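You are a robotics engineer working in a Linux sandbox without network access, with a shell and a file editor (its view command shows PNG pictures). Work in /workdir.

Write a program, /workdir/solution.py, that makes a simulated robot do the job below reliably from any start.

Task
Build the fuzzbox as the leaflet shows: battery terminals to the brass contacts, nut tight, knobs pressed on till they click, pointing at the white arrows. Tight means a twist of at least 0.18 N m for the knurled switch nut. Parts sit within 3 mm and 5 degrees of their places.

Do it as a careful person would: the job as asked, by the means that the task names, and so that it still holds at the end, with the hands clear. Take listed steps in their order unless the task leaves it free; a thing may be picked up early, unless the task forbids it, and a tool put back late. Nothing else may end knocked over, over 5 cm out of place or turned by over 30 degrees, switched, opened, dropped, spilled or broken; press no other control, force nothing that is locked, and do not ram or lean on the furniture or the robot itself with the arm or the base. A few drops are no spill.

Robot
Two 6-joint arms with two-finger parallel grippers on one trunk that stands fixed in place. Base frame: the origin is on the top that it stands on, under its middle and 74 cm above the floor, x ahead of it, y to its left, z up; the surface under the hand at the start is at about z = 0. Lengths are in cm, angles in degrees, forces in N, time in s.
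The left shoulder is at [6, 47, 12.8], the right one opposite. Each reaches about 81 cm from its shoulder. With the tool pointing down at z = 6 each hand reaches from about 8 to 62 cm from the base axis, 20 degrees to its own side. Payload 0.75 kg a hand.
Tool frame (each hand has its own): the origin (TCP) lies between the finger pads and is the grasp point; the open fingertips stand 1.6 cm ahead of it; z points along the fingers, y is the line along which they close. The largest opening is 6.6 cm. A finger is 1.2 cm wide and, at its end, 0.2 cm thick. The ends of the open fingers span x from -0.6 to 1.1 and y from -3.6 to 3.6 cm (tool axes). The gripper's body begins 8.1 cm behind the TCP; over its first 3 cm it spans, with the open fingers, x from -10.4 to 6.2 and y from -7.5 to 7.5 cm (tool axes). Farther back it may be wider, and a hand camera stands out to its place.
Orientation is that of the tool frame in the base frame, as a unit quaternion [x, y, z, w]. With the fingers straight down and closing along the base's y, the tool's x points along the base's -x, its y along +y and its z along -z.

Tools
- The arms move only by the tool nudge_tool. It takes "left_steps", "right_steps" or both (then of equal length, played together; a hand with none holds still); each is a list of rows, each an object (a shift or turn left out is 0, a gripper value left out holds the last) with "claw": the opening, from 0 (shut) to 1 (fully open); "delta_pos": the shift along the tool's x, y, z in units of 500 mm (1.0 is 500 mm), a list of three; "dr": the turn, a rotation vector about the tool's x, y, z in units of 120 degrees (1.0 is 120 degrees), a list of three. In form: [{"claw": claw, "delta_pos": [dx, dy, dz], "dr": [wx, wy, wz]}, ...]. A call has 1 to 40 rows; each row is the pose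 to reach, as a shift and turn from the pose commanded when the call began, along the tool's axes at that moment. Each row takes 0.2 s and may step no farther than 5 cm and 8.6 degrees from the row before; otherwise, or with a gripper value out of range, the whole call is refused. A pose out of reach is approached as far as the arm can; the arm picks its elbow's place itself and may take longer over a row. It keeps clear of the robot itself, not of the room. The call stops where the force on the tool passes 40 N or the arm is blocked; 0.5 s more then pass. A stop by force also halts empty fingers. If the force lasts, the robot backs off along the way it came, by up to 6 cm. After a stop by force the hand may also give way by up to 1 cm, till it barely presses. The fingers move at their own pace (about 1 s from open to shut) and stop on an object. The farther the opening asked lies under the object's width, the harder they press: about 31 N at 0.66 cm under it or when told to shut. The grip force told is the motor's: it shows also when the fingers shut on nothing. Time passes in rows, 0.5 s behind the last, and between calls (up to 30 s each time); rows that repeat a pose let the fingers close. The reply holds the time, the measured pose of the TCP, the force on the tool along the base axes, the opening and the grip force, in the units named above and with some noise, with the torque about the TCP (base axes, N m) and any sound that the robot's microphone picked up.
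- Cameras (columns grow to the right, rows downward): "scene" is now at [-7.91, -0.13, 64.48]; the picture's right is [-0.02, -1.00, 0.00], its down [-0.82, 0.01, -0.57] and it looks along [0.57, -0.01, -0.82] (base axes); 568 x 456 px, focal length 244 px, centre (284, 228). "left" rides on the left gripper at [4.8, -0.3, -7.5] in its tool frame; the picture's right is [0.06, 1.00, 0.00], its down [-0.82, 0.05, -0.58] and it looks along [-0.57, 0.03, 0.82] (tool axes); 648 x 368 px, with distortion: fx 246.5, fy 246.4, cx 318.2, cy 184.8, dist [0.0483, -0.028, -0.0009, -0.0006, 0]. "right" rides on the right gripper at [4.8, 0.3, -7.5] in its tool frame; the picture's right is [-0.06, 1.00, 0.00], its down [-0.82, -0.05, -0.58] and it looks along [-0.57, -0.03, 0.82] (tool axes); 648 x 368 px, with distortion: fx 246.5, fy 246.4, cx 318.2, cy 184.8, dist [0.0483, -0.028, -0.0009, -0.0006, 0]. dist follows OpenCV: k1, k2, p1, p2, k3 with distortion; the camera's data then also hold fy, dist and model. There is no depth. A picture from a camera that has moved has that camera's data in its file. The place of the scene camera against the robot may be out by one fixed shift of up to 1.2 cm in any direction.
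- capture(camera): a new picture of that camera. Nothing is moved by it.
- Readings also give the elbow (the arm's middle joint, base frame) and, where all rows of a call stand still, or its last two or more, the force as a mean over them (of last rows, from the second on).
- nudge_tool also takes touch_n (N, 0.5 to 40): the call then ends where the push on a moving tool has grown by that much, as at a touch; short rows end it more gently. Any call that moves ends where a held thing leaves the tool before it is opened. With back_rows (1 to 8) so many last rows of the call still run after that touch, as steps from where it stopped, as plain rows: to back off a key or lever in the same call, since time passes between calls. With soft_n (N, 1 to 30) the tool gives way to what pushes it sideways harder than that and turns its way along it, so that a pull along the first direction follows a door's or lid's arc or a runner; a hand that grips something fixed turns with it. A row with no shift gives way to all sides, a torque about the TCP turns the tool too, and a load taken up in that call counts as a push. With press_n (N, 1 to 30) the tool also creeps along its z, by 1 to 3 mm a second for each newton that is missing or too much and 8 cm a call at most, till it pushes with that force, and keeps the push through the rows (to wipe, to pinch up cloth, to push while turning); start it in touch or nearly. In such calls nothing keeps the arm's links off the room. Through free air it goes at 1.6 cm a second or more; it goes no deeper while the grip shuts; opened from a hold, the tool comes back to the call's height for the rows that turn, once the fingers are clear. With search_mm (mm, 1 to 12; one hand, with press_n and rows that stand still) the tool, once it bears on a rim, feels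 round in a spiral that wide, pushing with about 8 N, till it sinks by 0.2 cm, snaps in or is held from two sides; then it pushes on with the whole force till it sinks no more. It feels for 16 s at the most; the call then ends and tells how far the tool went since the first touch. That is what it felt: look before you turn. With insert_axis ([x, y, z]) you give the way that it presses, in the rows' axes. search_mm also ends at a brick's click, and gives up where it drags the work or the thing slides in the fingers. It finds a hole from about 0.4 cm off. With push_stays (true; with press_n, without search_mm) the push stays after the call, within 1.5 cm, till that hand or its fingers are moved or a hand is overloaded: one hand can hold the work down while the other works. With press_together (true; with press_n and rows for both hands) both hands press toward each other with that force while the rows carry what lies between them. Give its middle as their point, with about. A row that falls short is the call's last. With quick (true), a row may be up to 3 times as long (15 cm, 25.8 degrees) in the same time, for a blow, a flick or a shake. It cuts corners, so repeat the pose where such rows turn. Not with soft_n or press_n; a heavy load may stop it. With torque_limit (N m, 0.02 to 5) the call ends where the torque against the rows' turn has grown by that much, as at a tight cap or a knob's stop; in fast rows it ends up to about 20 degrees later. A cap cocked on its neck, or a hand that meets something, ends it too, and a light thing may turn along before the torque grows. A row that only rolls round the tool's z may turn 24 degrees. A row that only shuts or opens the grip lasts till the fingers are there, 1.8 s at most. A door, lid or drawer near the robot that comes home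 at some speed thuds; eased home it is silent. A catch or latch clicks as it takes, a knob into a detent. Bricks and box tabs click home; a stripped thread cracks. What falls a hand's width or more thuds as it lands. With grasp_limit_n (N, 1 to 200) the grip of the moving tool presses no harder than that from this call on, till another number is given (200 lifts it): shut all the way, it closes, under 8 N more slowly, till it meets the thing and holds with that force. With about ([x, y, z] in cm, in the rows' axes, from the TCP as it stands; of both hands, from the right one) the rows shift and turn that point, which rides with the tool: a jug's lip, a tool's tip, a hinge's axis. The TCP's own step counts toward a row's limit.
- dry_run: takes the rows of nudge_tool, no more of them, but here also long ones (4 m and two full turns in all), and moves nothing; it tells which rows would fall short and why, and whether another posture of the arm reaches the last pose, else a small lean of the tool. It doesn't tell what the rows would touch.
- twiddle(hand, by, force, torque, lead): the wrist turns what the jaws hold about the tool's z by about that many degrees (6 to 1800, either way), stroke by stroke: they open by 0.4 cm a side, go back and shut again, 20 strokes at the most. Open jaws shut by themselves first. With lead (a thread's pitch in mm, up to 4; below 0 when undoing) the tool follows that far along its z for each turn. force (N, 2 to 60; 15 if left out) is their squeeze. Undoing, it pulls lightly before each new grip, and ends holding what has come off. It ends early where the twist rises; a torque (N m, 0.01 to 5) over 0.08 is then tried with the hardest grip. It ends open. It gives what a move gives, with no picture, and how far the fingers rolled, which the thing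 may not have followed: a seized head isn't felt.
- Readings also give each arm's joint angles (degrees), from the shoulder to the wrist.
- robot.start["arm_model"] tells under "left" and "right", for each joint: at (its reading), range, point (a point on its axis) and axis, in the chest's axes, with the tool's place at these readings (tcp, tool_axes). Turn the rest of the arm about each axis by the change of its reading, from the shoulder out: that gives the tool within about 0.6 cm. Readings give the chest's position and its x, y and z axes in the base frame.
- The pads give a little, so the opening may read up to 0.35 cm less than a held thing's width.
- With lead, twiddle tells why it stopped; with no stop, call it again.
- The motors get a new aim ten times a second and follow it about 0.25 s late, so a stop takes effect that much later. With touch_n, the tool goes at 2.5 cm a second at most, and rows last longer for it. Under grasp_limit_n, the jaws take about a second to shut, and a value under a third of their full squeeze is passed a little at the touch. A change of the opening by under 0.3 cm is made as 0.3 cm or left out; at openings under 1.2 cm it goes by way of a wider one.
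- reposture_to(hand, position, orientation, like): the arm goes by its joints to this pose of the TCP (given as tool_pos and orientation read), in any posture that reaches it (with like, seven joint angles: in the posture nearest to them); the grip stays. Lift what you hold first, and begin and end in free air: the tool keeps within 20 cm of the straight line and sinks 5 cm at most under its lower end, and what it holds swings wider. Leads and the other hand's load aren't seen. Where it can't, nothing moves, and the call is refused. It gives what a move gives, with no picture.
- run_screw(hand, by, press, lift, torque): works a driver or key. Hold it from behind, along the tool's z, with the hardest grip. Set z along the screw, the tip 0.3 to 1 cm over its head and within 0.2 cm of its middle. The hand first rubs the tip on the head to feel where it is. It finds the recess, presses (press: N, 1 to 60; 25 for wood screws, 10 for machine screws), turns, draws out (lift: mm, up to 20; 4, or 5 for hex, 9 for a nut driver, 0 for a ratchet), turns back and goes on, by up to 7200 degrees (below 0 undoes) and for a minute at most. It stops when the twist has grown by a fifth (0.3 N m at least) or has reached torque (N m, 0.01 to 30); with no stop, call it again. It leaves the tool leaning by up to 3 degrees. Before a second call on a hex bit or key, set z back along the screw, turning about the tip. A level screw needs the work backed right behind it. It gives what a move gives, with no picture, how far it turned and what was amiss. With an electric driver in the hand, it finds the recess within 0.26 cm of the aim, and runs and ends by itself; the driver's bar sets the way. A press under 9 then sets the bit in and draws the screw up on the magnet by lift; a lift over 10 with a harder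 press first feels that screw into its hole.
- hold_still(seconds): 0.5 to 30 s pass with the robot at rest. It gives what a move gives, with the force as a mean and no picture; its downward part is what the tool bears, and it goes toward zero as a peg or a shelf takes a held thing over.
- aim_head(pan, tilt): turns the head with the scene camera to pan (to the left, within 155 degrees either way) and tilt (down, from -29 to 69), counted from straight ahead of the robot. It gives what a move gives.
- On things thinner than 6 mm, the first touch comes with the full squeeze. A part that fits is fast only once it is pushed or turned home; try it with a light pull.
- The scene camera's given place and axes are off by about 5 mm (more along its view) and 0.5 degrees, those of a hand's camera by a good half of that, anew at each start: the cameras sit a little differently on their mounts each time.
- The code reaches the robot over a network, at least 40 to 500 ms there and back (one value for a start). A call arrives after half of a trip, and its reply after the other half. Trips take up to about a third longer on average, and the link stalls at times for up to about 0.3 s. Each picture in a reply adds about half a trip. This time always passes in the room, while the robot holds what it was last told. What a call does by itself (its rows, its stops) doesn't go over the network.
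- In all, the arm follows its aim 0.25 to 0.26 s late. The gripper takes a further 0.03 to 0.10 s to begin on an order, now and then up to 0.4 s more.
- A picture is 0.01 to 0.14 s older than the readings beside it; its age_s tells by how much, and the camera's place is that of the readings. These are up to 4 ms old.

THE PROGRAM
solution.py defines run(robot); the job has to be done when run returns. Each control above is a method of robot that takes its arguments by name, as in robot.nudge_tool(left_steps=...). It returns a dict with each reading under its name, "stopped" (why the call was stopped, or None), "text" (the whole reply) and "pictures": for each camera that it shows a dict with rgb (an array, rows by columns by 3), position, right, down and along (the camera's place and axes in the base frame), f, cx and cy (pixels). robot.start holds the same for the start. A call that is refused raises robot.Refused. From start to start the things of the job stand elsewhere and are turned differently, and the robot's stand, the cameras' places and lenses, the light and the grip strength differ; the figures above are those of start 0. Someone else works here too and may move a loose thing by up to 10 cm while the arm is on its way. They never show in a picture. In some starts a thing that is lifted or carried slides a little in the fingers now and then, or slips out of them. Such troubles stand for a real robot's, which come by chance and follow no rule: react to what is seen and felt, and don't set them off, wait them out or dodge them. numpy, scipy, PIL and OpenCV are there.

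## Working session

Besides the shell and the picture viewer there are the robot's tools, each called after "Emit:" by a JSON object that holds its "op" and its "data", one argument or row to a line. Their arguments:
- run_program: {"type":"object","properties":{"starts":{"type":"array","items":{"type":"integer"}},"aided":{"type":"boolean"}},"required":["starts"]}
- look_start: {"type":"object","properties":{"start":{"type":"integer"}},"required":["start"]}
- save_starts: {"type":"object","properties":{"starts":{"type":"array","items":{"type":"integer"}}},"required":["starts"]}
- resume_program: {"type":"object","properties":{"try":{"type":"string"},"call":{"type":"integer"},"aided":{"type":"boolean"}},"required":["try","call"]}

Start 0 reads:
clock: 0.0
left_tool_pos: [32.19, 14.92, 27.95]
left_orientation: [0.001, 1.0, 0.005, -0.003]
left_ft_force: [-0.1, 0.5, -0.4]
left_wrist_torque: [-0.01, -0.03, 0.03]
left_gripper_width: 6.61
left_gripper_force: 0.1
left_joint angles: [50.8, 13.0, 0.0, 63.1, 0.0, 104.6, 50.7]
left_elbow: [13.92, 37.3, 40.71]
right_tool_pos: [34.66, -7.34, 22.55]
right_orientation: [-0.001, 1.0, -0.006, -0.004]
right_ft_force: [0.7, -0.3, 0.3]
right_wrist_torque: [0.03, 0.05, 0.02]
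right_gripper_width: 6.61
right_gripper_force: 0.1
right_joint angles: [54.2, 29.5, 0.0, 47.9, 0.0, 103.4, 54.0]
right_elbow: [17.71, -30.8, 35.98]
chest position: [-0.02, -0.01, 12.8]
chest axes: [[1.0, -0.0004, 0.0], [0.0004, 1.0, 0.0], [0.0, 0.0, 1.0]]
head pan, tilt: [-0.9, 55.1]
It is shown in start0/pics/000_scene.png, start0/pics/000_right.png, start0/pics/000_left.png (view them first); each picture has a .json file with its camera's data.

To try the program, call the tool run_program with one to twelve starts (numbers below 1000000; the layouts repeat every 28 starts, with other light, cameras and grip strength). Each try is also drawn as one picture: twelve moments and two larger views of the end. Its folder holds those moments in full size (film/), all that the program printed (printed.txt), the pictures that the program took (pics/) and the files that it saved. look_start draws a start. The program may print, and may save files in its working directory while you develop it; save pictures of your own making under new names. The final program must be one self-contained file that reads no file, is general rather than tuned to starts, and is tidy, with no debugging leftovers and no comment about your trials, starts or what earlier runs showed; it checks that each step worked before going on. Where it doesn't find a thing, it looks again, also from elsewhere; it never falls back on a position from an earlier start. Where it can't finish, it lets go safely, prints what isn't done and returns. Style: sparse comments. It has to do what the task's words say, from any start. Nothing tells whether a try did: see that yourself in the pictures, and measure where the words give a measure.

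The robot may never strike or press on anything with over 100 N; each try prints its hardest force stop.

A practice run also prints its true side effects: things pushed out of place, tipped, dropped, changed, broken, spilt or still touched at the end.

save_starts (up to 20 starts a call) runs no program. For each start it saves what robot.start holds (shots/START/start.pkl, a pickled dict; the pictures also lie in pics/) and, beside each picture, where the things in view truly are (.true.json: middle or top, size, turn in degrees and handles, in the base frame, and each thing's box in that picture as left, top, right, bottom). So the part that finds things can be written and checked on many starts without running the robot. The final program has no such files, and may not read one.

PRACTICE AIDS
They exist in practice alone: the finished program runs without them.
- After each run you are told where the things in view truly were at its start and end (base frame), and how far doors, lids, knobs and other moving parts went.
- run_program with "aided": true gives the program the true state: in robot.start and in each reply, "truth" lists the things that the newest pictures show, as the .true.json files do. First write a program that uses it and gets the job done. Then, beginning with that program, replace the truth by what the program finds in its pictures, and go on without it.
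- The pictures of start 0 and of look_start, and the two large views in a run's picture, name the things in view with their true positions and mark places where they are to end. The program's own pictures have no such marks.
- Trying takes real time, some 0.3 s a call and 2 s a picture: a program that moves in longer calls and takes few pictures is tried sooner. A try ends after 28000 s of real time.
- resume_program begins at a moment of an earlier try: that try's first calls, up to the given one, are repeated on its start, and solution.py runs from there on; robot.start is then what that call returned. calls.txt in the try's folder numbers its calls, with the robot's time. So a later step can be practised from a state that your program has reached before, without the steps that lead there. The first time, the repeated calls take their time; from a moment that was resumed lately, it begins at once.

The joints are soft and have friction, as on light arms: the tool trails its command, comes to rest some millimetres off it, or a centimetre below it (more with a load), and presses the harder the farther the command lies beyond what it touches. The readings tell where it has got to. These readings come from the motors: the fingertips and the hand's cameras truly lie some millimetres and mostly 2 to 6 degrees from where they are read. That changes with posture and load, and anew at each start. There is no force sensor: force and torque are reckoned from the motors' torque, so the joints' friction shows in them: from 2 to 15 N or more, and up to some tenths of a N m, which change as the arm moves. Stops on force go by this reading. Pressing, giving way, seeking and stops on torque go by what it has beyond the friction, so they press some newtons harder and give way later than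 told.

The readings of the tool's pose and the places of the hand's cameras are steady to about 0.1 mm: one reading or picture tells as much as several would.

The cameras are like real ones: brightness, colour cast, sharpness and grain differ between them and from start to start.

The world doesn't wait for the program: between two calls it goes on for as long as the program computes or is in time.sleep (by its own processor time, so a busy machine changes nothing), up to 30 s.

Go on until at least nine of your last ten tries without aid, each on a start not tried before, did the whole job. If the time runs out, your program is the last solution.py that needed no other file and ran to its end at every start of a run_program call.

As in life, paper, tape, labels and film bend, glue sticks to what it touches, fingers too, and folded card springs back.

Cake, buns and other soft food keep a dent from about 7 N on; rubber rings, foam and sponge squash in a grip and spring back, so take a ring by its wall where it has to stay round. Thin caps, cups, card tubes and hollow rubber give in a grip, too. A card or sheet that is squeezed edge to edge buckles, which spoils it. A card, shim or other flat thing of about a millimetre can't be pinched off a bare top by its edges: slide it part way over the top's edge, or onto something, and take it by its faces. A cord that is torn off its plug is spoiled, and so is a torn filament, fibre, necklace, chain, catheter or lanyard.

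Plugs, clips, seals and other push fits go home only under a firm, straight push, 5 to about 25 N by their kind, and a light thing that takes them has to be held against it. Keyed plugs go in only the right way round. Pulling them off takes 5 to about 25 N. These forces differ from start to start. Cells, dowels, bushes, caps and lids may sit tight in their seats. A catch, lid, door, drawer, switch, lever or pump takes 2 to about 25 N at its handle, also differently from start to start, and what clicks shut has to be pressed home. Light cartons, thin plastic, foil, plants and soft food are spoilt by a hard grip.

```bash
cd /workdir; ls -laR . | head -50; cat start0/pics/*.json; nproc; free -g; python3 -c "import cv2, scipy, numpy; print(cv2.__version__, scipy.__version__, numpy.__version__)"; pip list 2>/dev/null
```

```text
.:
total 16
drwxr-xr-x  4 agent agent 4096 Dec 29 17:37 .
drwxr-xr-x 22 root  root  4096 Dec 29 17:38 ..
drwxr-xr-x  2 agent agent 4096 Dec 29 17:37 pics
drwxr-xr-x  3 agent agent 4096 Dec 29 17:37 start0

./pics:
total 8
drwxr-xr-x 2 agent agent 4096 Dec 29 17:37 .
drwxr-xr-x 4 agent agent 4096 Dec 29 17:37 ..

./start0:
total 12
drwxr-xr-x 3 agent agent 4096 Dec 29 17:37 .
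drwxr-xr-x 4 agent agent 4096 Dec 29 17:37 ..
drwxr-xr-x 2 agent agent 4096 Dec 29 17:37 pics

./start0/pics:
total 1060
drwxr-xr-x 2 agent agent   4096 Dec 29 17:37 .
drwxr-xr-x 3 agent agent   4096 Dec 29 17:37 ..
-rw-r--r-- 1 agent agent    272 Jan  1  1970 000_left.json
-rw-r--r-- 1 agent agent 322228 Jan  1  1970 000_left.png
-rw-r--r-- 1 agent agent    276 Jan  1  1970 000_right.json
-rw-r--r-- 1 agent agent 311297 Jan  1  1970 000_right.png
-rw-r--r-- 1 agent agent    194 Jan  1  1970 000_scene.json
-rw-r--r-- 1 agent agent 423994 Jan  1  1970 000_scene.png
{"position": [27.44, 14.48, 35.54], "right": [-0.0585, 0.9982, 0.0106], "down": [0.8203, 0.0419, 0.5704], "along": [0.569, 0.042, -0.8213], "f": 246.5, "cx": 318.2, "cy": 184.8, "fy": 246.4, "dist": [0.0483, -0.028, -0.0009, -0.0006, 0], "model": "radial", "age_s": 0.024}{"position": [29.95, -7.01, 30.06], "right": [0.0587, 0.9982, -0.0116], "down": [0.8208, -0.0416, 0.5696], "along": [0.5682, -0.0429, -0.8218], "f": 246.5, "cx": 318.2, "cy": 184.8, "fy": 246.4, "dist": [0.0483, -0.028, -0.0009, -0.0006, 0], "model": "radial", "age_s": 0.025}{"position": [-7.91, -0.13, 64.48], "right": [-0.0162, -0.9999, 0.0], "down": [-0.82, 0.0133, -0.5723], "along": [0.5722, -0.0093, -0.8201], "f": 243.8, "cx": 284.0, "cy": 228.0, "age_s": 0.025}2
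               total        used        free      shared  buff/cache   available
Mem:               3           0           3           0           0           3
Swap:              0           0           0
4.12.0 1.16.1 2.3.5
```

View /workdir/start0/pics/000_scene.png

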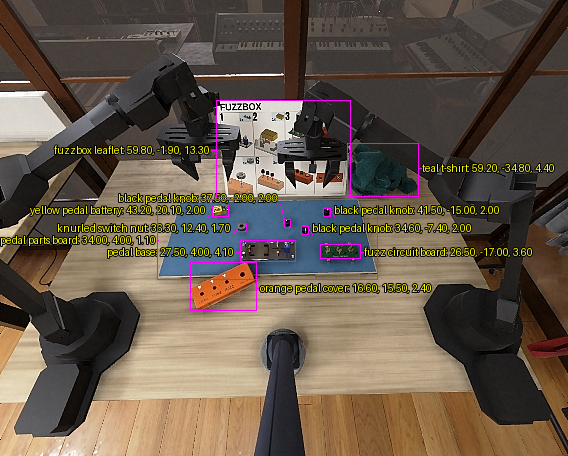

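View /workdir/start0/pics/000_right.png

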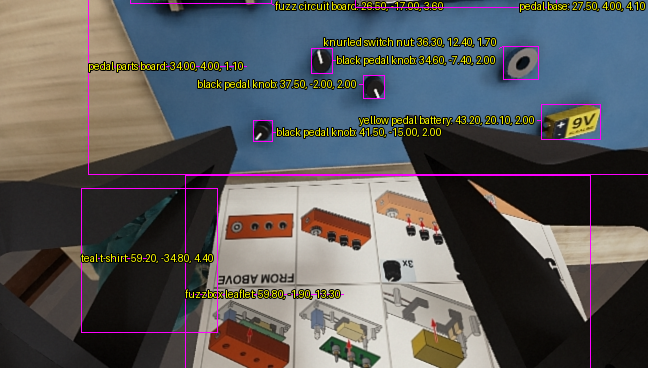

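View /workdir/start0/pics/000_left.png

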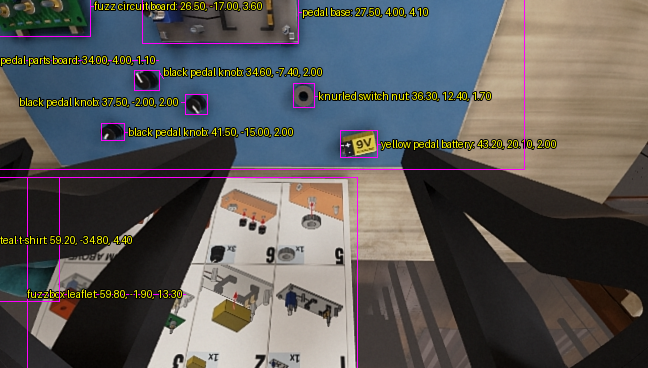

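Emit:
{"op": "save_starts", "data": {
  "starts": [0,1,2,3,4,5,6,7,8,9,10,11,12,13,14,15,16,17,18,19]
}}

```text
shots/0: start.pkl, pics/000_scene.true.json, pics/000_right.true.json, pics/000_left.true.json
shots/1: start.pkl, pics/000_scene.true.json, pics/000_right.true.json, pics/000_left.true.json
shots/2: start.pkl, pics/000_scene.true.json, pics/000_right.true.json, pics/000_left.true.json
shots/3: start.pkl, pics/000_scene.true.json, pics/000_right.true.json, pics/000_left.true.json
shots/4: start.pkl, pics/000_scene.true.json, pics/000_right.true.json, pics/000_left.true.json
shots/5: start.pkl, pics/000_scene.true.json, pics/000_right.true.json, pics/000_left.true.json
shots/6: start.pkl, pics/000_scene.true.json, pics/000_right.true.json, pics/000_left.true.json
shots/7: start.pkl, pics/000_scene.true.json, pics/000_right.true.json, pics/000_left.true.json
shots/8: start.pkl, pics/000_scene.true.json, pics/000_right.true.json, pics/000_left.true.json
shots/9: start.pkl, pics/000_scene.true.json, pics/000_right.true.json, pics/000_left.true.json
shots/10: start.pkl, pics/000_scene.true.json, pics/000_right.true.json, pics/000_left.true.json
shots/11: start.pkl, pics/000_scene.true.json, pics/000_right.true.json, pics/000_left.true.json
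shots/12: start.pkl, pics/000_scene.true.json, pics/000_right.true.json, pics/000_left.true.json
shots/13: start.pkl, pics/000_scene.true.json, pics/000_right.true.json, pics/000_left.true.json
shots/14: start.pkl, pics/000_scene.true.json, pics/000_right.true.json, pics/000_left.true.json
shots/15: start.pkl, pics/000_scene.true.json, pics/000_right.true.json, pics/000_left.true.json
shots/16: start.pkl, pics/000_scene.true.json, pics/000_right.true.json, pics/000_left.true.json
shots/17: start.pkl, pics/000_scene.true.json, pics/000_right.true.json, pics/000_left.true.json
shots/18: start.pkl, pics/000_scene.true.json, pics/000_right.true.json, pics/000_left.true.json
shots/19: start.pkl, pics/000_scene.true.json, pics/000_right.true.json, pics/000_left.true.json
```

Emit:
{"op": "save_starts", "data": {
  "starts": [20,21,22,23,24,25,26,27]
}}

```text
shots/20: start.pkl, pics/000_scene.true.json, pics/000_right.true.json, pics/000_left.true.json
shots/21: start.pkl, pics/000_scene.true.json, pics/000_right.true.json, pics/000_left.true.json
shots/22: start.pkl, pics/000_scene.true.json, pics/000_right.true.json, pics/000_left.true.json
shots/23: start.pkl, pics/000_scene.true.json, pics/000_right.true.json, pics/000_left.true.json
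shots/24: start.pkl, pics/000_scene.true.json, pics/000_right.true.json, pics/000_left.true.json
shots/25: start.pkl, pics/000_scene.true.json, pics/000_right.true.json, pics/000_left.true.json
shots/26: start.pkl, pics/000_scene.true.json, pics/000_right.true.json, pics/000_left.true.json
shots/27: start.pkl, pics/000_scene.true.json, pics/000_right.true.json, pics/000_left.true.json
```

```bash
cd /workdir; ls shots/0 shots/0/pics; cat shots/0/pics/000_scene.true.json; echo; python3 -c "
import pickle
d=pickle.load(open('shots/0/start.pkl','rb'))
for k,v in d.items():
    if k=='pictures':
        for c,p in v.items(): print(c,{a:(b if a!='rgb' else b.shape) for a,b in p.items()})
    else: print(k,':',v)
"
```

```text
shots/0:
pics
start.pkl

shots/0/pics:
000_left.json
000_left.png
000_left.true.json
000_right.json
000_right.png
000_right.true.json
000_scene.json
000_scene.png
000_scene.true.json
{"time_s": 0.0, "things": [{"name": "yellow pedal battery", "centre": [43.2, 20.1, 2.0], "size": [4.8, 2.6, 1.8], "yaw": 105.0, "tilt": 0, "foot_top_z": [1.1, 2.9], "box": [212, 205, 228, 216]}, {"name": "fuzz circuit board", "centre": [26.5, -17.0, 3.6], "size": [11.0, 4.4, 2.9], "yaw": -90.0, "tilt": 0, "foot_top_z": [2.1, 5.0], "box": [320, 244, 360, 258]}, {"name": "orange pedal cover", "centre": [16.6, 15.5, 2.4], "size": [16.0, 5.8, 3.4], "yaw": -64.0, "tilt": 7, "foot_top_z": [0.0, 4.8], "box": [190, 262, 256, 310]}, {"name": "knurled switch nut", "centre": [36.3, 12.4, 1.7], "size": [2.8, 2.8, 1.2], "yaw": -55.0, "tilt": 0, "foot_top_z": [1.1, 2.3], "box": [237, 223, 246, 231]}, {"name": "black pedal knob", "centre": [37.5, -2.0, 2.0], "size": [2.0, 2.0, 1.7], "yaw": -65.0, "tilt": 0, "foot_top_z": [1.1, 2.8], "box": [284, 219, 290, 227]}, {"name": "black pedal knob",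 "centre": [34.6, -7.4, 2.0], "size": [2.0, 2.0, 1.7], "yaw": 103.0, "tilt": 0, "foot_top_z": [1.1, 2.8], "box": [301, 226, 308, 234]}, {"name": "black pedal knob", "centre": [41.5, -15.0, 2.0], "size": [2.0, 2.0, 1.7], "yaw": -137.0, "tilt": 0, "foot_top_z": [1.1, 2.8], "box": [323, 208, 330, 216]}, {"name": "pedal base", "centre": [27.5, 4.0, 4.1], "size": [16.0, 5.8, 5.9], "yaw": -90.0, "tilt": 0, "foot_top_z": [1.1, 7.0], "box": [240, 240, 295, 261]}, {"name": "pedal parts board", "centre": [34.0, 4.0, 1.1], "size": [62.0, 28.0, 2.1], "yaw": -90.0, "tilt": 0, "foot_top_z": [0.0, 2.1], "box": [157, 199, 377, 279]}, {"name": "fuzzbox leaflet", "centre": [59.8, -1.9, 13.3], "size": [42.0, 19.3, 26.5], "yaw": -90.0, "tilt": 0, "foot_top_z": [0.0, 26.5], "box": [216, 100, 350, 197]}, {"name": "teal t-shirt", "centre": [59.2, -34.8, 4.4], "corners": [[52.7, -49.5, 0.7], [67.6, -44.8, 0.2], [65.5, -27.2, 6.1], [50.2, -27.7, 0.3]], "top_z": 14.4, "own_corners": [[49.8, -35.6, 0.3], [60.2, -32.9, 0.2], [51.1, -47.6, 1.2], [52.3, -28.8, 0.1]], "lies_open": 0.12, "neck": [70.2, -38.0, 0.5], "box": [347, 143, 418, 196]}]}
stopped : None
text : clock: 0.0
left_tool_pos: [32.19, 14.92, 27.95]
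left_orientation: [0.001, 1.0, 0.005, -0.003]
left_ft_force: [-0.1, 0.5, -0.4]
left_wrist_torque: [-0.01, -0.03, 0.03]
left_gripper_width: 6.61
left_gripper_force: 0.1
left_joint angles: [50.8, 13.0, 0.0, 63.1, 0.0, 104.6, 50.7]
left_elbow: [13.92, 37.3, 40.71]
right_tool_pos: [34.66, -7.34, 22.55]
right_orientation: [-0.001, 1.0, -0.006, -0.004]
right_ft_force: [0.7, -0.3, 0.3]
right_wrist_torque: [0.03, 0.05, 0.02]
right_gripper_width: 6.61
right_gripper_force: 0.1
right_joint angles: [54.2, 29.5, 0.0, 47.9, 0.0, 103.4, 54.0]
right_elbow: [17.71, -30.8, 35.98]
chest position: [-0.02, -0.01, 12.8]
chest axes: [[1.0, -0.0004, 0.0], [0.0004, 1.0, 0.0], [0.0, 0.0, 1.0]]
head pan, tilt: [-0.9, 55.1]
clock : 0.0
left_tool_pos : [32.19, 14.92, 27.95]
left_orientation : [0.001, 1.0, 0.005, -0.003]
left_ft_force : [-0.1, 0.5, -0.4]
left_wrist_torque : [-0.01, -0.03, 0.03]
left_gripper_width : 6.61
left_gripper_force : 0.1
left_joint angles : [50.8, 13.0, 0.0, 63.1, 0.0, 104.6, 50.7]
left_elbow : [13.92, 37.3, 40.71]
right_tool_pos : [34.66, -7.34, 22.55]
right_orientation : [-0.001, 1.0, -0.006, -0.004]
right_ft_force : [0.7, -0.3, 0.3]
right_wrist_torque : [0.03, 0.05, 0.02]
right_gripper_width : 6.61
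right_gripper_force : 0.1
right_joint angles : [54.2, 29.5, 0.0, 47.9, 0.0, 103.4, 54.0]
right_elbow : [17.71, -30.8, 35.98]
chest position : [-0.02, -0.01, 12.8]
chest axes : [[1.0, -0.0004, 0.0], [0.0004, 1.0, 0.0], [0.0, 0.0, 1.0]]
head pan, tilt : [-0.9, 55.1]
scene {'position': array([-7.91, -0.13, 64.48]), 'right': array([-0.0162, -0.9999,  0.    ]), 'down': array([-0.82  ,  0.0133, -0.5723]), 'along': array([ 0.5722, -0.0093, -0.8201]), 'f': 243.8, 'cx': 284.0, 'cy': 228.0, 'age_s': 0.025, 'rgb': (456, 568, 3)}
right {'position': array([29.95, -7.01, 30.06]), 'right': array([ 0.0587,  0.9982, -0.0116]), 'down': array([ 0.8208, -0.0416,  0.5696]), 'along': array([ 0.5682, -0.0429, -0.8218]), 'f': 246.5, 'cx': 318.2, 'cy': 184.8, 'fy': 246.4, 'dist': array([ 0.0483, -0.028 , -0.0009, -0.0006,  0.    ]), 'model': 'radial', 'age_s': 0.025, 'rgb': (368, 648, 3)}
left {'position': array([27.44, 14.48, 35.54]), 'right': array([-0.0585,  0.9982,  0.0106]), 'down': array([0.8203, 0.0419, 0.5704]), 'along': array([ 0.569 ,  0.042 , -0.8213]), 'f': 246.5, 'cx': 318.2, 'cy': 184.8, 'fy': 246.4, 'dist': array([ 0.0483, -0.028 , -0.0009, -0.0006,  0.    ]), 'model': 'radial', 'age_s': 0.024, 'rgb': (368, 648, 3)}
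arm_model : {'left': {'at': [50.8, 12.95, 0.0, 63.12, -0.02, 104.63, 50.69], 'range': [[-175.0, 175.0], [-104.0, 70.0], [0.0, 0.0], [2.0, 178.0], [-175.0, 175.0], [-105.0, 126.0], [-175.0, 175.0]], 'point': [[6.0, 47.0, -4.8], [6.0, 47.0, 0.0], [6.0, 47.0, 0.0], [13.92, 37.29, 27.91], [26.19, 22.25, 32.72], [32.32, 14.73, 35.13], [32.25, 14.83, 24.65]], 'axis': [[0.0, 0.0, -1.0], [0.7749, 0.6321, 0.0], [0.0, 0.0, 0.0], [0.7749, 0.6321, 0.0], [-0.6135, 0.7521, -0.2407], [0.7748, 0.6322, 0.0004], [0.0074, -0.0097, 0.9999]], 'slides': [False, False, False, False, False, False, False], 'tcp': [32.18, 14.92, 15.15], 'tool_axes': [[-1.0, 0.0009, 0.0066], [0.0009, 1.0, 0.0097], [-0.0066, 0.0097, -0.9999]]}, 'right': {'at': [54.17, 29.5, 0.0, 47.91, 0.01, 103.42, 54.04], 'range': [[-175.0, 175.0], [-104.0, 70.0], [0.0, 0.0], [2.0, 178.0], [-175.0, 175.0], [-105.0, 126.0], [-175.0, 175.0]], 'point': [[6.0, -47.0, -4.8], [6.0, -47.0, 0.0], [6.0, -47.0, 0.0], [17.68, -30.82, 23.18], [29.11, -14.99, 27.54], [34.82, -7.08, 29.72], [34.73, -7.2, 19.24]], 'axis': [[0.0, 0.0, 1.0], [-0.8108, 0.5854, 0.0], [0.0, 0.0, 0.0], [-0.8108, 0.5854, 0.0], [0.5713, 0.7913, 0.2179], [-0.8108, 0.5854, 0.0002], [-0.0087, -0.0117, -0.9999]], 'slides': [False, False, False, False, False, False, False], 'tcp': [34.66, -7.31, 9.74], 'tool_axes': [[-1.0, -0.0015, 0.0079], [-0.0016, 0.9999, -0.0117], [-0.0079, -0.0117, -0.9999]]}}
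```

```bash
cd /workdir; python3 -c "
import json,pickle
for s in range(28):
    t=json.load(open(f'shots/{s}/pics/000_scene.true.json'))
    d=pickle.load(open(f'shots/{s}/start.pkl','rb'))
    print('---',s,d['left_tool_pos'],d['right_tool_pos'],d['head pan, tilt'],d['pictures']['scene']['position'],d['pictures']['scene']['f'],d['pictures']['left']['f'],d['chest position'])
    for o in t['things']:
        print('   ',o['name'][:22].ljust(22),o.get('centre'),o.get('size'),o.get('yaw'),o.get('tilt'), {k:v for k,v in o.items() if k not in ('name','centre','size','yaw','tilt','box','foot_top_z','corners','own_corners','neck','lies_open','top_z')} or '')
" | head -150
```

```text
--- 0 [32.19, 14.92, 27.95] [34.66, -7.34, 22.55] [-0.9, 55.1] [-7.91 -0.13 64.48] 243.8 246.5 [-0.02, -0.01, 12.8]
    yellow pedal battery   [43.2, 20.1, 2.0] [4.8, 2.6, 1.8] 105.0 0 
    fuzz circuit board     [26.5, -17.0, 3.6] [11.0, 4.4, 2.9] -90.0 0 
    orange pedal cover     [16.6, 15.5, 2.4] [16.0, 5.8, 3.4] -64.0 7 
    knurled switch nut     [36.3, 12.4, 1.7] [2.8, 2.8, 1.2] -55.0 0 
    black pedal knob       [37.5, -2.0, 2.0] [2.0, 2.0, 1.7] -65.0 0 
    black pedal knob       [34.6, -7.4, 2.0] [2.0, 2.0, 1.7] 103.0 0 
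    black pedal knob       [41.5, -15.0, 2.0] [2.0, 2.0, 1.7] -137.0 0 
    pedal base             [27.5, 4.0, 4.1] [16.0, 5.8, 5.9] -90.0 0 
    pedal parts board      [34.0, 4.0, 1.1] [62.0, 28.0, 2.1] -90.0 0 
    fuzzbox leaflet        [59.8, -1.9, 13.3] [42.0, 19.3, 26.5] -90.0 0 
    teal t-shirt           [59.2, -34.8, 4.4] None None None 
--- 1 [31.85, 15.51, 22.7] [27.72, -8.54, 26.97] [0.7, 59.6] [-8.51  0.1  63.86] 221.9 246.5 [-0.01, 0.0, 12.8]
    yellow pedal battery   [39.9, 26.5, 2.0] [4.8, 2.6, 1.8] -142.0 0 
    fuzz circuit board     [26.5, -17.0, 3.6] [11.0, 4.4, 2.9] -90.0 0 
    orange pedal cover     [18.7, 16.2, 2.7] [16.0, 5.8, 3.4] 180.0 7 
    knurled switch nut     [35.6, 12.8, 1.7] [2.8, 2.8, 1.2] 75.0 0 
    black pedal knob       [42.5, -5.5, 2.0] [2.0, 2.0, 1.7] -44.0 0 
    black pedal knob       [37.5, -7.8, 2.0] [2.0, 2.0, 1.7] -105.0 0 
    black pedal knob       [39.3, -15.6, 2.0] [2.0, 2.0, 1.7] -121.0 0 
    pedal base             [27.5, 4.0, 4.1] [16.0, 5.8, 5.9] -90.0 0 
    pedal parts board      [34.0, 4.0, 1.1] [62.0, 28.0, 2.1] -90.0 0 
    fuzzbox leaflet        [60.3, 7.3, 13.3] [42.0, 19.3, 26.5] -90.0 0 
--- 2 [38.41, 25.59, 22.65] [35.15, -4.44, 22.45] [7.7, 51.1] [-7.51  1.15 65.05] 266.6 246.5 [0.01, 0.0, 12.8]
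    yellow pedal battery   [37.3, 16.5, 2.0] [4.8, 2.6, 1.8] 153.0 0 
    fuzz circuit board     [26.5, -17.0, 3.6] [11.0, 4.4, 2.9] -90.0 0 
    orange pedal cover     [38.5, 28.7, 2.8] [16.0, 5.8, 3.4] -20.0 0 
    knurled switch nut     [43.3, 13.2, 1.7] [2.8, 2.8, 1.2] -92.0 0 
    black pedal knob       [35.2, -2.0, 2.0] [2.0, 2.0, 1.7] -49.0 0 
    black pedal knob       [40.2, -6.1, 2.0] [2.0, 2.0, 1.7] -24.0 0 
    black pedal knob       [43.5, -12.2, 2.0] [2.0, 2.0, 1.7] 140.0 0 
    pedal base             [27.5, 4.0, 4.1] [16.0, 5.8, 5.9] -90.0 0 
    pedal parts board      [34.0, 4.0, 1.1] [62.0, 28.0, 2.1] -90.0 0 
    fuzzbox leaflet        [59.2, 1.8, 13.3] [42.0, 19.3, 26.5] -91.0 0 
    teal t-shirt           [59.2, -34.8, 4.4] None None None 
--- 3 [33.51, 25.09, 24.96] [34.69, -7.15, 22.58] [1.0, 55.2] [-7.92  0.14 64.47] 258.3 246.5 [0.0, -0.0, 12.8]
    yellow pedal battery   [34.8, 23.9, 2.0] [4.8, 2.6, 1.8] -5.0 0 
    fuzz circuit board     [26.5, -17.0, 3.6] [11.0, 4.4, 2.9] -90.0 0 
    orange pedal cover     [36.8, 31.0, 2.8] [16.0, 5.8, 3.4] 7.0 0 
    knurled switch nut     [42.3, 11.8, 1.7] [2.8, 2.8, 1.2] 36.0 0 
    black pedal knob       [43.3, -5.4, 2.0] [2.0, 2.0, 1.7] -110.0 0 
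    black pedal knob       [38.3, -10.2, 2.0] [2.0, 2.0, 1.7] 147.0 0 
    black pedal knob       [41.5, -14.6, 2.0] [2.0, 2.0, 1.7] 125.0 0 
    pedal base             [27.5, 4.0, 4.1] [16.0, 5.8, 5.9] -90.0 0 
    pedal parts board      [34.0, 4.0, 1.1] [62.0, 28.0, 2.1] -90.0 0 
    fuzzbox leaflet        [58.5, 4.0, 13.3] [42.0, 19.3, 26.5] -90.0 0 
    teal t-shirt           [59.2, -34.8, 4.4] None None None 
--- 4 [28.12, 21.59, 31.78] [35.23, -3.98, 22.52] [1.4, 58.5] [-8.36  0.2  64.  ] 254.1 246.5 [-0.01, 0.01, 12.79]
    yellow pedal battery   [35.0, 22.1, 2.0] [4.8, 2.6, 1.8] -177.0 0 
    fuzz circuit board     [26.5, -17.0, 3.6] [11.0, 4.4, 2.9] -90.0 0 
    orange pedal cover     [32.7, 29.5, 2.8] [16.0, 5.8, 3.4] 4.0 0 
    knurled switch nut     [38.5, 10.0, 1.7] [2.8, 2.8, 1.2] -90.0 0 
    black pedal knob       [37.5, -2.0, 2.0] [2.0, 2.0, 1.7] -65.0 0 
    black pedal knob       [41.9, -6.8, 2.0] [2.0, 2.0, 1.7] 86.0 0 
    black pedal knob       [38.6, -16.3, 2.0] [2.0, 2.0, 1.7] -95.0 0 
    pedal base             [27.5, 4.0, 4.1] [16.0, 5.8, 5.9] -90.0 0 
    pedal parts board      [34.0, 4.0, 1.1] [62.0, 28.0, 2.1] -90.0 0 
    fuzzbox leaflet        [60.0, 3.7, 13.3] [42.0, 19.3, 26.5] -89.0 0 
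    teal t-shirt           [59.2, -34.8, 4.4] None None None 
--- 5 [35.27, 22.51, 22.69] [34.96, -5.86, 22.56] [14.7, 63.4] [-9.26  1.77 63.38] 238.7 246.5 [-0.0, 0.0, 12.79]
    yellow pedal battery   [42.9, 26.2, 2.0] [4.8, 2.6, 1.8] -51.0 0 
    fuzz circuit board     [26.5, -17.0, 3.6] [11.0, 4.4, 2.9] -90.0 0 
    orange pedal cover     [28.6, 27.3, 2.8] [16.0, 5.8, 3.4] -73.0 0 
    knurled switch nut     [38.6, 12.2, 1.7] [2.8, 2.8, 1.2] 146.0 0 
    black pedal knob       [37.7, -4.0, 2.0] [2.0, 2.0, 1.7] -99.0 0 
    black pedal knob       [40.7, -8.5, 2.0] [2.0, 2.0, 1.7] 178.0 0 
    black pedal knob       [42.9, -17.9, 2.0] [2.0, 2.0, 1.7] 84.0 0 
    pedal base             [27.5, 4.0, 4.1] [16.0, 5.8, 5.9] -90.0 0 
    pedal parts board      [34.0, 4.0, 1.1] [62.0, 28.0, 2.1] -90.0 0 
    fuzzbox leaflet        [59.9, 3.5, 13.3] [42.0, 19.3, 26.5] -91.0 0 
    teal t-shirt           [59.2, -34.8, 4.4] None None None 
--- 6 [32.31, 26.63, 25.67] [35.23, -3.55, 22.42] [5.6, 59.9] [-8.57  0.74 63.83] 218.8 246.5 [0.01, 0.01, 12.8]
    yellow pedal battery   [34.9, 27.3, 2.0] [4.8, 2.6, 1.8] 15.0 0 
    fuzz circuit board     [26.5, -17.0, 3.6] [11.0, 4.4, 2.9] -90.0 0 
    orange pedal cover     [27.5, 24.5, 2.8] [16.0, 5.8, 3.4] -94.0 0 
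    knurled switch nut     [40.4, 12.9, 1.7] [2.8, 2.8, 1.2] 79.0 0 
    black pedal knob       [37.5, -2.0, 2.0] [2.0, 2.0, 1.7] -65.0 0 
    black pedal knob       [42.2, -7.8, 2.0] [2.0, 2.0, 1.7] -28.0 0 
    black pedal knob       [40.3, -15.6, 2.0] [2.0, 2.0, 1.7] 36.0 0 
    pedal base             [27.5, 4.0, 4.1] [16.0, 5.8, 5.9] -90.0 0 
    pedal parts board      [34.0, 4.0, 1.1] [62.0, 28.0, 2.1] -90.0 0 
    fuzzbox leaflet        [60.5, -0.4, 13.3] [42.0, 19.3, 26.5] -90.0 0 
    teal t-shirt           [59.2, -34.8, 4.4] None None None 
--- 7 [34.55, 23.57, 22.76] [34.01, -9.91, 22.52] [19.2, 47.4] [-7.52  2.96 65.62] 216.8 246.5 [0.01, -0.0, 12.8]
    yellow pedal battery   [34.8, 22.0, 2.0] [4.8, 2.6, 1.8] 152.0 0 
    fuzz circuit board     [26.5, -17.0, 3.6] [11.0, 4.4, 2.9] -90.0 0 
    orange pedal cover     [37.3, 30.9, 2.8] [16.0, 5.8, 3.4] 165.0 0 
    knurled switch nut     [37.2, 13.6, 1.7] [2.8, 2.8, 1.2] -78.0 0 
    black pedal knob       [43.2, -5.3, 2.0] [2.0, 2.0, 1.7] 102.0 0 
    black pedal knob       [42.7, -12.2, 2.0] [2.0, 2.0, 1.7] 61.0 0 
    black pedal knob       [35.1, -16.5, 2.0] [2.0, 2.0, 1.7] 116.0 0 
    pedal base             [27.5, 4.0, 4.1] [16.0, 5.8, 5.9] -90.0 0 
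    pedal parts board      [34.0, 4.0, 1.1] [62.0, 28.0, 2.1] -90.0 0 
    fuzzbox leaflet        [59.8, 5.5, 13.3] [42.0, 19.3, 26.5] -90.0 0 
    teal t-shirt           [59.2, -34.8, 4.4] None None None 
--- 8 [35.7, 21.8, 22.71] [28.3, -6.43, 26.71] [-3.6, 62.7] [-8.96 -0.44 63.46] 228.5 246.5 [0.01, 0.03, 12.79]
    yellow pedal battery   [37.7, 28.4, 2.0] [4.8, 2.6, 1.8] 34.0 0 
    fuzz circuit board     [26.5, -17.0, 3.6] [11.0, 4.4, 2.9] -90.0 0 
    orange pedal cover     [27.3, 18.5, 2.8] [16.0, 5.8, 3.4] 172.0 0 
    knurled switch nut     [42.1, 11.7, 1.7] [2.8, 2.8, 1.2] 25.0 0 
    black pedal knob       [40.1, -3.9, 2.0] [2.0, 2.0, 1.7] -25.0 0 
    black pedal knob       [37.5, -7.8, 2.0] [2.0, 2.0, 1.7] -105.0 0 
    black pedal knob       [41.5, -13.9, 2.0] [2.0, 2.0, 1.7] -71.0 0 
    pedal base             [27.5, 4.0, 4.1] [16.0, 5.8, 5.9] -90.0 0 
    pedal parts board      [34.0, 4.0, 1.1] [62.0, 28.0, 2.1] -90.0 0 
    fuzzbox leaflet        [59.0, 1.8, 13.3] [42.0, 19.3, 26.5] -90.0 0 
--- 9 [32.18, 26.81, 29.64] [35.3, -3.42, 22.53] [20.5, 57.0] [-8.65  2.75 64.2 ] 212.3 246.5 [0.0, 0.0, 12.79]
    yellow pedal battery   [39.3, 27.8, 2.0] [4.8, 2.6, 1.8] -36.0 0 
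    fuzz circuit board     [26.5, -17.0, 3.6] [11.0, 4.4, 2.9] -90.0 0 
    orange pedal cover     [27.5, 24.5, 2.8] [16.0, 5.8, 3.4] -94.0 0 
    knurled switch nut     [37.4, 21.8, 1.7] [2.8, 2.8, 1.2] 117.0 0 
    black pedal knob       [37.5, -2.0, 2.0] [2.0, 2.0, 1.7] -65.0 0 
    black pedal knob       [34.8, -6.1, 2.0] [2.0, 2.0, 1.7] -87.0 0 
    black pedal knob       [37.9, -11.7, 2.0] [2.0, 2.0, 1.7] 77.0 0 
    pedal base             [27.5, 4.0, 4.1] [16.0, 5.8, 5.9] -90.0 0 
    pedal parts board      [34.0, 4.0, 1.1] [62.0, 28.0, 2.1] -90.0 0 
    fuzzbox leaflet        [59.7, 2.8, 13.3] [42.0, 19.3, 26.5] -88.0 0 
    teal t-shirt           [59.2, -34.8, 4.4] None None None 
--- 10 [32.16, 14.91, 22.65] [32.81, -13.41, 25.22] [3.9, 57.0] [-8.17  0.55 64.21] 243.9 246.5 [0.01, -0.02, 12.8]
    yellow pedal battery   [42.1, 14.5, 2.0] [4.8, 2.6, 1.8] -114.0 0 
    fuzz circuit board     [26.5, -17.0, 3.6] [11.0, 4.4, 2.9] -90.0 0 
    orange pedal cover     [22.2, 19.1, 2.8] [16.0, 5.8, 3.4] -5.0 0 
    knurled switch nut     [35.3, 11.8, 1.7] [2.8, 2.8, 1.2] -167.0 0 
    black pedal knob       [39.3, -3.3, 2.0] [2.0, 2.0, 1.7] 112.0 0 
    black pedal knob       [43.2, -5.3, 2.0] [2.0, 2.0, 1.7] 175.0 0 
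    black pedal knob       [42.3, -15.9, 2.0] [2.0, 2.0, 1.7] 78.0 0 
    pedal base             [27.5, 4.0, 4.1] [16.0, 5.8, 5.9] -90.0 0 
    pedal parts board      [34.0, 4.0, 1.1] [62.0, 28.0, 2.1] -90.0 0 
    fuzzbox leaflet        [59.6, 0.8, 13.3] [42.0, 19.3, 26.5] -93.0 0 
    teal t-shirt           [59.2, -34.8, 4.4] None None None 
--- 11 [30.85, 17.35, 29.31] [34.59, -7.6, 22.55] [3.2, 59.5] [-8.51  0.42 63.87] 291.0 246.5 [0.0, -0.0, 12.81]
    yellow pedal battery   [43.2, 16.8, 2.0] [4.8, 2.6, 1.8] -64.0 0 
    fuzz circuit board     [26.5, -17.0, 3.6] [11.0, 4.4, 2.9] -90.0 0 
    orange pedal cover     [35.5, 29.5, 2.8] [16.0, 5.8, 3.4] -29.0 0 
    knurled switch nut     [38.5, 10.0, 1.7] [2.8, 2.8, 1.2] -90.0 0 
    black pedal knob       [43.3, -2.5, 2.0] [2.0, 2.0, 1.7] -74.0 0 
    black pedal knob       [42.5, -8.1, 2.0] [2.0, 2.0, 1.7] -168.0 0 
    black pedal knob       [37.5, -13.6, 2.0] [2.0, 2.0, 1.7] -50.0 0 
    pedal base             [27.5, 4.0, 4.1] [16.0, 5.8, 5.9] -90.0 0 
    pedal parts board      [34.0, 4.0, 1.1] [62.0, 28.0, 2.1] -90.0 0 
    fuzzbox leaflet        [58.5, 4.0, 13.3] [42.0, 19.3, 26.5] -90.0 0 
    teal t-shirt           [59.2, -34.8, 4.4] None None None 
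--- 12 [31.82, 15.62, 22.7] [28.19, -6.96, 26.33] [2.8, 58.8] [-8.4   0.38 63.98] 211.6 246.5 [0.01, -0.01, 12.82]
    yellow pedal battery   [41.5, 17.3, 2.0] [4.8, 2.6, 1.8] 110.0 0 
    fuzz circuit board     [26.5, -17.0, 3.6] [11.0, 4.4, 2.9] -90.0 0 
    orange pedal cover     [24.7, 19.1, 2.8] [16.0, 5.8, 3.4] -169.0 0 
    knurled switch nut     [38.5, 10.0, 1.7] [2.8, 2.8, 1.2] -90.0 0 
    black pedal knob       [40.9, -3.4, 2.0] [2.0, 2.0, 1.7] 127.0 0 
    black pedal knob       [38.8, -10.1, 2.0] [2.0, 2.0, 1.7] 175.0 0 
    black pedal knob       [40.3, -15.8, 2.0] [2.0, 2.0, 1.7] -123.0 0 Exception ignored on flushing sys.stdout:
BrokenPipeError: [Errno 32] Broken pipe
```

```bash
cd /workdir; mkdir -p tmp; python3 -c "
import pickle,cv2,numpy as np
ims=[]
for s in range(12):
    d=pickle.load(open(f'shots/{s}/start.pkl','rb'))
    im=d['pictures']['scene']['rgb'][80:340,110:460,::-1].copy()
    im=cv2.resize(im,None,fx=1.5,fy=1.5,interpolation=cv2.INTER_CUBIC)
    cv2.putText(im,str(s),(5,20),0,0.7,(0,255,255),2)
    ims.append(im)
cv2.imwrite('tmp/a.png',np.vstack([np.hstack(ims[i*3:i*3+3]) for i in range(4)]))
"
```

```text
(no output)
```

View /workdir/tmp/a.png

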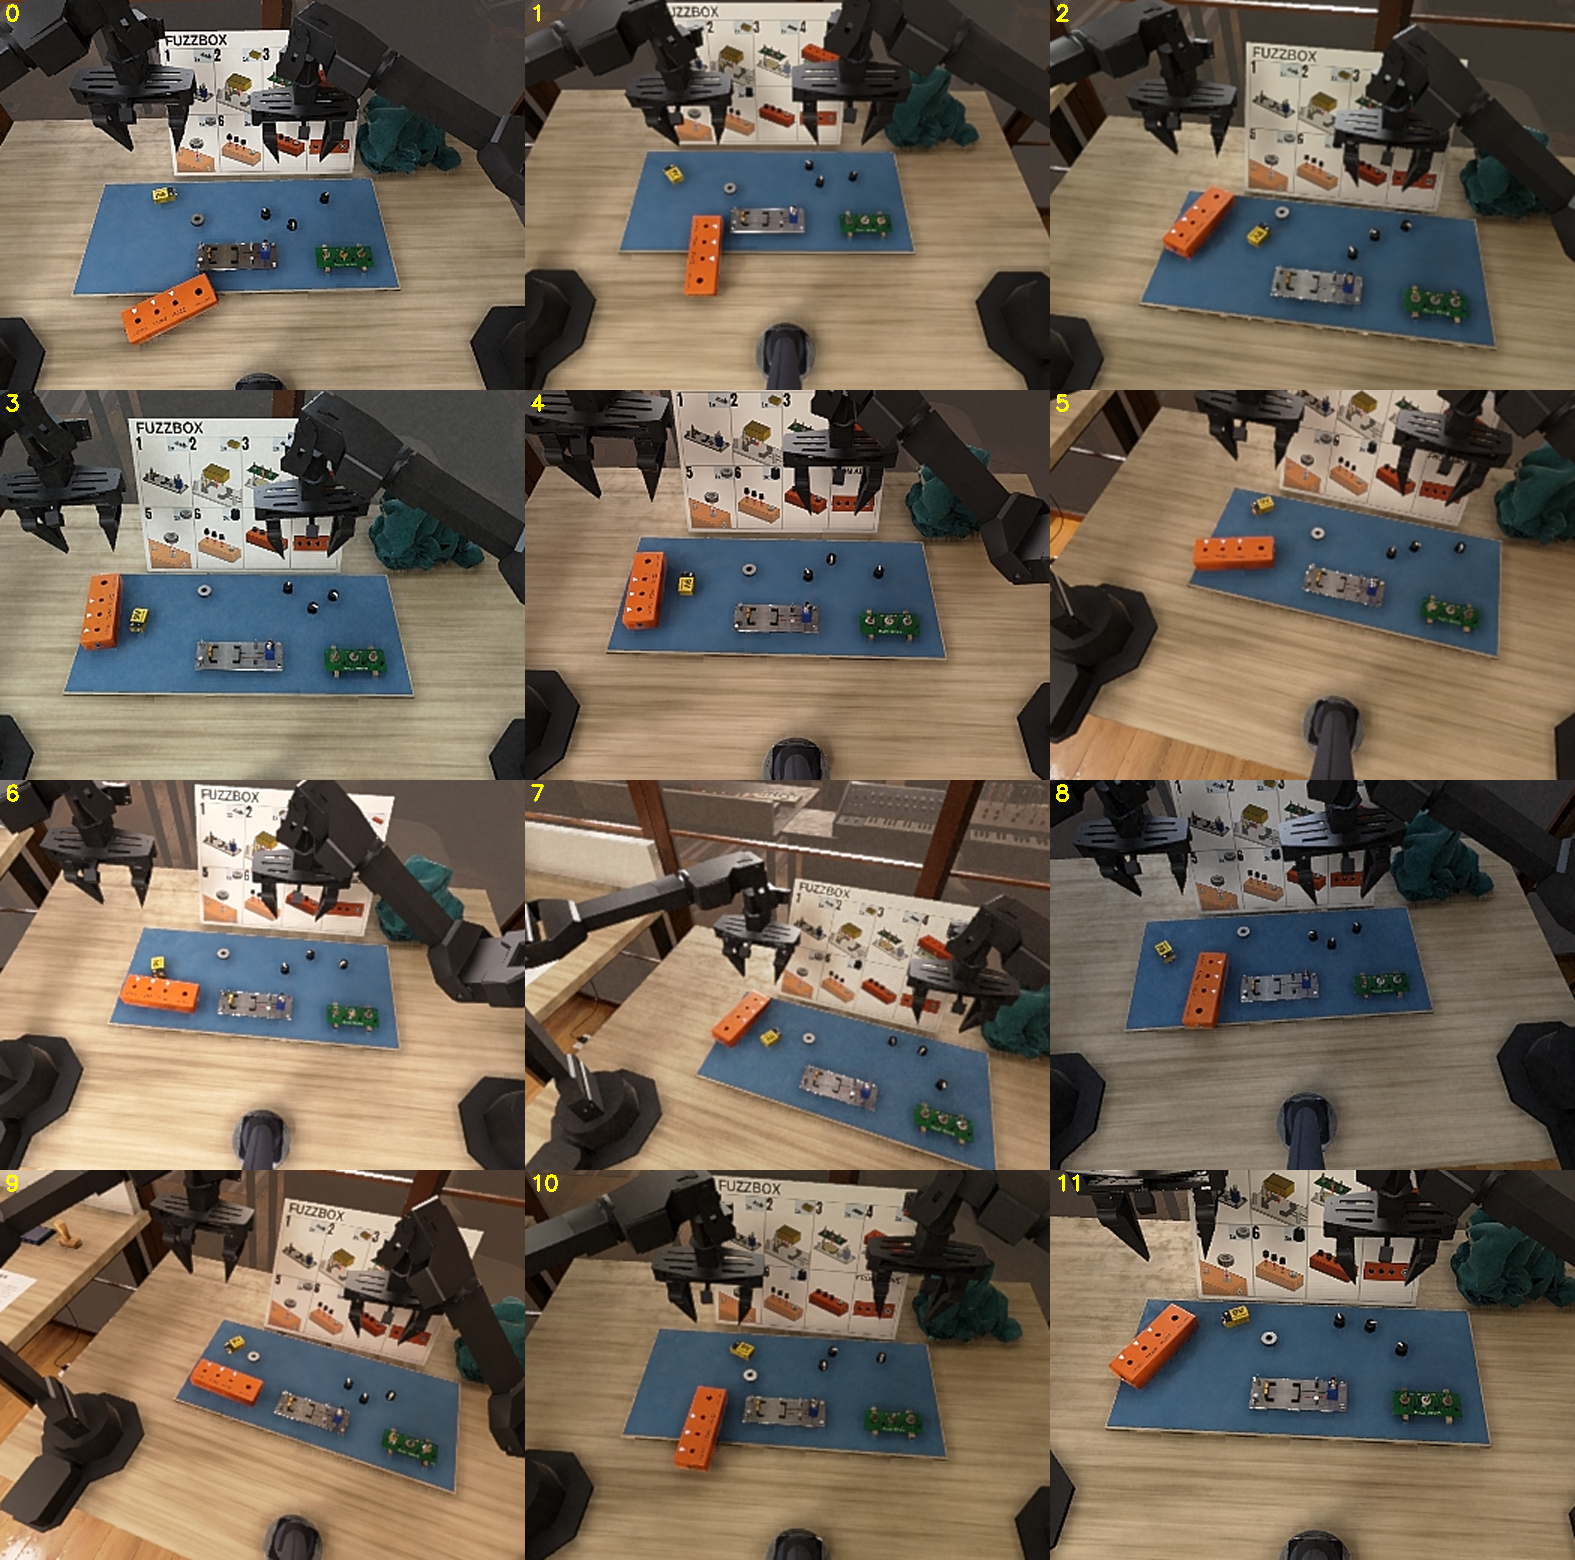

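```bash
cd /workdir; python3 -c "
import json,pickle
for s in range(28):
    t=json.load(open(f'shots/{s}/pics/000_scene.true.json'))
    out=[]
    for o in t['things']:
        n=o['name'].split()[-1]
        if n in('t-shirt',): continue
        if n=='board' and 'parts' in o['name']: 
            if o['centre']==[34.0,4.0,1.1]: continue
        if n=='base' and o['centre']==[27.5,4.0,4.1] and o['yaw']==-90: continue
        if n=='board' and o['centre']==[26.5,-17,3.6] and o['yaw']==-90: continue
        c=o['centre']
        out.append(f\"{n[:4]} {c[0]:.0f},{c[1]:.0f},{o['yaw']:.0f}\"+(f\" T{o['tilt']} z{c[2]}\" if o['tilt'] else ''))
    print(s,' | '.join(out))
"
```

```text
0 batt 43,20,105 | cove 17,16,-64 T7 z2.4 | nut 36,12,-55 | knob 38,-2,-65 | knob 35,-7,103 | knob 42,-15,-137 | leaf 60,-2,-90
1 batt 40,26,-142 | cove 19,16,180 T7 z2.7 | nut 36,13,75 | knob 42,-6,-44 | knob 38,-8,-105 | knob 39,-16,-121 | leaf 60,7,-90
2 batt 37,16,153 | cove 38,29,-20 | nut 43,13,-92 | knob 35,-2,-49 | knob 40,-6,-24 | knob 44,-12,140 | leaf 59,2,-91
3 batt 35,24,-5 | cove 37,31,7 | nut 42,12,36 | knob 43,-5,-110 | knob 38,-10,147 | knob 42,-15,125 | leaf 58,4,-90
4 batt 35,22,-177 | cove 33,30,4 | nut 38,10,-90 | knob 38,-2,-65 | knob 42,-7,86 | knob 39,-16,-95 | leaf 60,4,-89
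5 batt 43,26,-51 | cove 29,27,-73 | nut 39,12,146 | knob 38,-4,-99 | knob 41,-8,178 | knob 43,-18,84 | leaf 60,4,-91
6 batt 35,27,15 | cove 28,24,-94 | nut 40,13,79 | knob 38,-2,-65 | knob 42,-8,-28 | knob 40,-16,36 | leaf 60,-0,-90
7 batt 35,22,152 | cove 37,31,165 | nut 37,14,-78 | knob 43,-5,102 | knob 43,-12,61 | knob 35,-16,116 | leaf 60,6,-90
8 batt 38,28,34 | cove 27,18,172 | nut 42,12,25 | knob 40,-4,-25 | knob 38,-8,-105 | knob 42,-14,-71 | leaf 59,2,-90
9 batt 39,28,-36 | cove 28,24,-94 | nut 37,22,117 | knob 38,-2,-65 | knob 35,-6,-87 | knob 38,-12,77 | leaf 60,3,-88
10 batt 42,14,-114 | cove 22,19,-5 | nut 35,12,-167 | knob 39,-3,112 | knob 43,-5,175 | knob 42,-16,78 | leaf 60,1,-93
11 batt 43,17,-64 | cove 36,30,-29 | nut 38,10,-90 | knob 43,-2,-74 | knob 42,-8,-168 | knob 38,-14,-50 | leaf 58,4,-90
12 batt 42,17,110 | cove 25,19,-169 | nut 38,10,-90 | knob 41,-3,127 | knob 39,-10,175 | knob 40,-16,-123 | leaf 59,6,-88
13 batt 38,17,163 | boar 22,-17,-90 | cove 29,27,175 | nut 30,10,130 | knob 36,-3,121 | knob 32,-8,-105 | knob 38,-11,7 | base 22,4,-90 | boar 29,4,-90 | leaf 54,3,-90
14 batt 37,22,-78 | cove 28,24,-94 | nut 38,14,151 | knob 43,-2,-87 | knob 37,-6,100 | knob 44,-18,-128 | leaf 60,-2,-92
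15 batt 41,21,55 | cove 38,31,14 | nut 40,13,14 | knob 43,-5,27 | knob 38,-8,-105 | knob 42,-11,161 | leaf 60,5,-90
16 batt 40,28,-114 | cove 19,14,88 T16 z2.5 | nut 43,17,163 | knob 38,-2,-65 | knob 38,-8,-105 | knob 40,-13,26 | leaf 59,1,-90
17 batt 31,22,-120 | boar 22,-17,-90 | cove 22,24,-94 | nut 38,14,105 | knob 36,-3,-72 | knob 37,-10,-87 | knob 34,-16,104 | boar 29,4,-90 | base 22,4,-90 | leaf 55,4,-91
18 batt 37,23,139 | boar 22,-17,-90 | cove 25,26,-95 | nut 34,12,-110 | knob 36,-4,53 | knob 32,-8,-105 | knob 38,-14,134 | boar 29,4,-90 | base 22,4,-90 | leaf 55,5,-92
19 batt 38,16,-108 | cove 32,30,176 | nut 43,14,-5 | knob 37,-3,125 | knob 38,-8,-105 | knob 35,-16,-16 | leaf 59,8,-90
20 batt 43,24,22 | cove 30,26,-75 | nut 42,15,118 | knob 41,-3,-26 | knob 35,-7,-7 | knob 44,-15,123 | leaf 60,2,-89
21 batt 43,23,87 | cove 28,24,-94 | nut 40,17,100 | knob 38,-2,-65 | knob 36,-10,140 | knob 38,-18,59 | leaf 61,3,-90
22 batt 40,30,72 | cove 29,31,99 | nut 37,20,88 | knob 38,-2,-65 | knob 43,-8,-158 | knob 42,-12,-64 | leaf 60,-0,-89
23 batt 43,16,99 | cove 34,32,-121 | nut 38,10,-90 | knob 38,-2,-65 | knob 36,-7,68 | knob 40,-18,-12 | leaf 60,8,-92
24 batt 38,21,-28 | boar 22,-17,-90 | cove 28,30,-165 | nut 36,13,47 | knob 38,-6,-157 | knob 32,-16,-129 | knob 34,-20,-81 | boar 29,4,-90 | base 22,4,-90 | leaf 55,4,-90
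25 batt 37,14,11 | cove 35,27,2 | nut 38,10,-90 | knob 36,-4,164 | knob 41,-7,56 | knob 43,-12,56 | leaf 61,2,-90
26 batt 36,16,13 | boar 22,-17,-90 | cove 34,30,0 | nut 34,10,-90 | knob 38,-6,-38 | knob 32,-8,-105 | knob 36,-18,-162 | boar 29,4,-90 | base 22,4,-90 | leaf 54,4,-90
27 batt 38,24,-116 | cove 34,31,176 | nut 38,10,-90 | knob 40,-4,100 | knob 42,-10,-63 | knob 40,-18,-91 | leaf 58,4,-90
```

Emit:
{"op": "look_start", "data": {
  "start": 4
}}

```text
clock: 0.0
left_tool_pos: [28.12, 21.59, 31.78]
left_orientation: [0.001, 1.0, 0.004, -0.003]
left_ft_force: [0.5, -0.4, -0.5]
left_wrist_torque: [0.0, 0.02, 0.03]
left_gripper_width: 6.6
left_gripper_force: 0.0
left_joint angles: [49.0, -1.5, 0.0, 74.5, 0.0, 107.5, 48.9]
left_elbow: [9.39, 43.11, 43.03]
right_tool_pos: [35.23, -3.98, 22.52]
right_orientation: [-0.001, 1.0, -0.006, -0.003]
right_ft_force: [1.3, 0.1, 0.6]
right_wrist_torque: [-0.04, 0.05, 0.05]
right_gripper_width: 6.6
right_gripper_force: 0.1
right_joint angles: [55.8, 42.3, 0.0, 25.2, 0.0, 113.3, 55.7]
right_elbow: [19.8, -26.7, 31.0]
chest position: [-0.01, 0.01, 12.79]
chest axes: [[1.0, -0.0004, 0.0], [0.0004, 1.0, 0.0], [0.0, 0.0, 1.0]]
head pan, tilt: [1.4, 58.5]
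pictures: runs/003_start4/pics/000_scene.png, runs/003_start4/pics/000_right.png, runs/003_start4/pics/000_left.png
```

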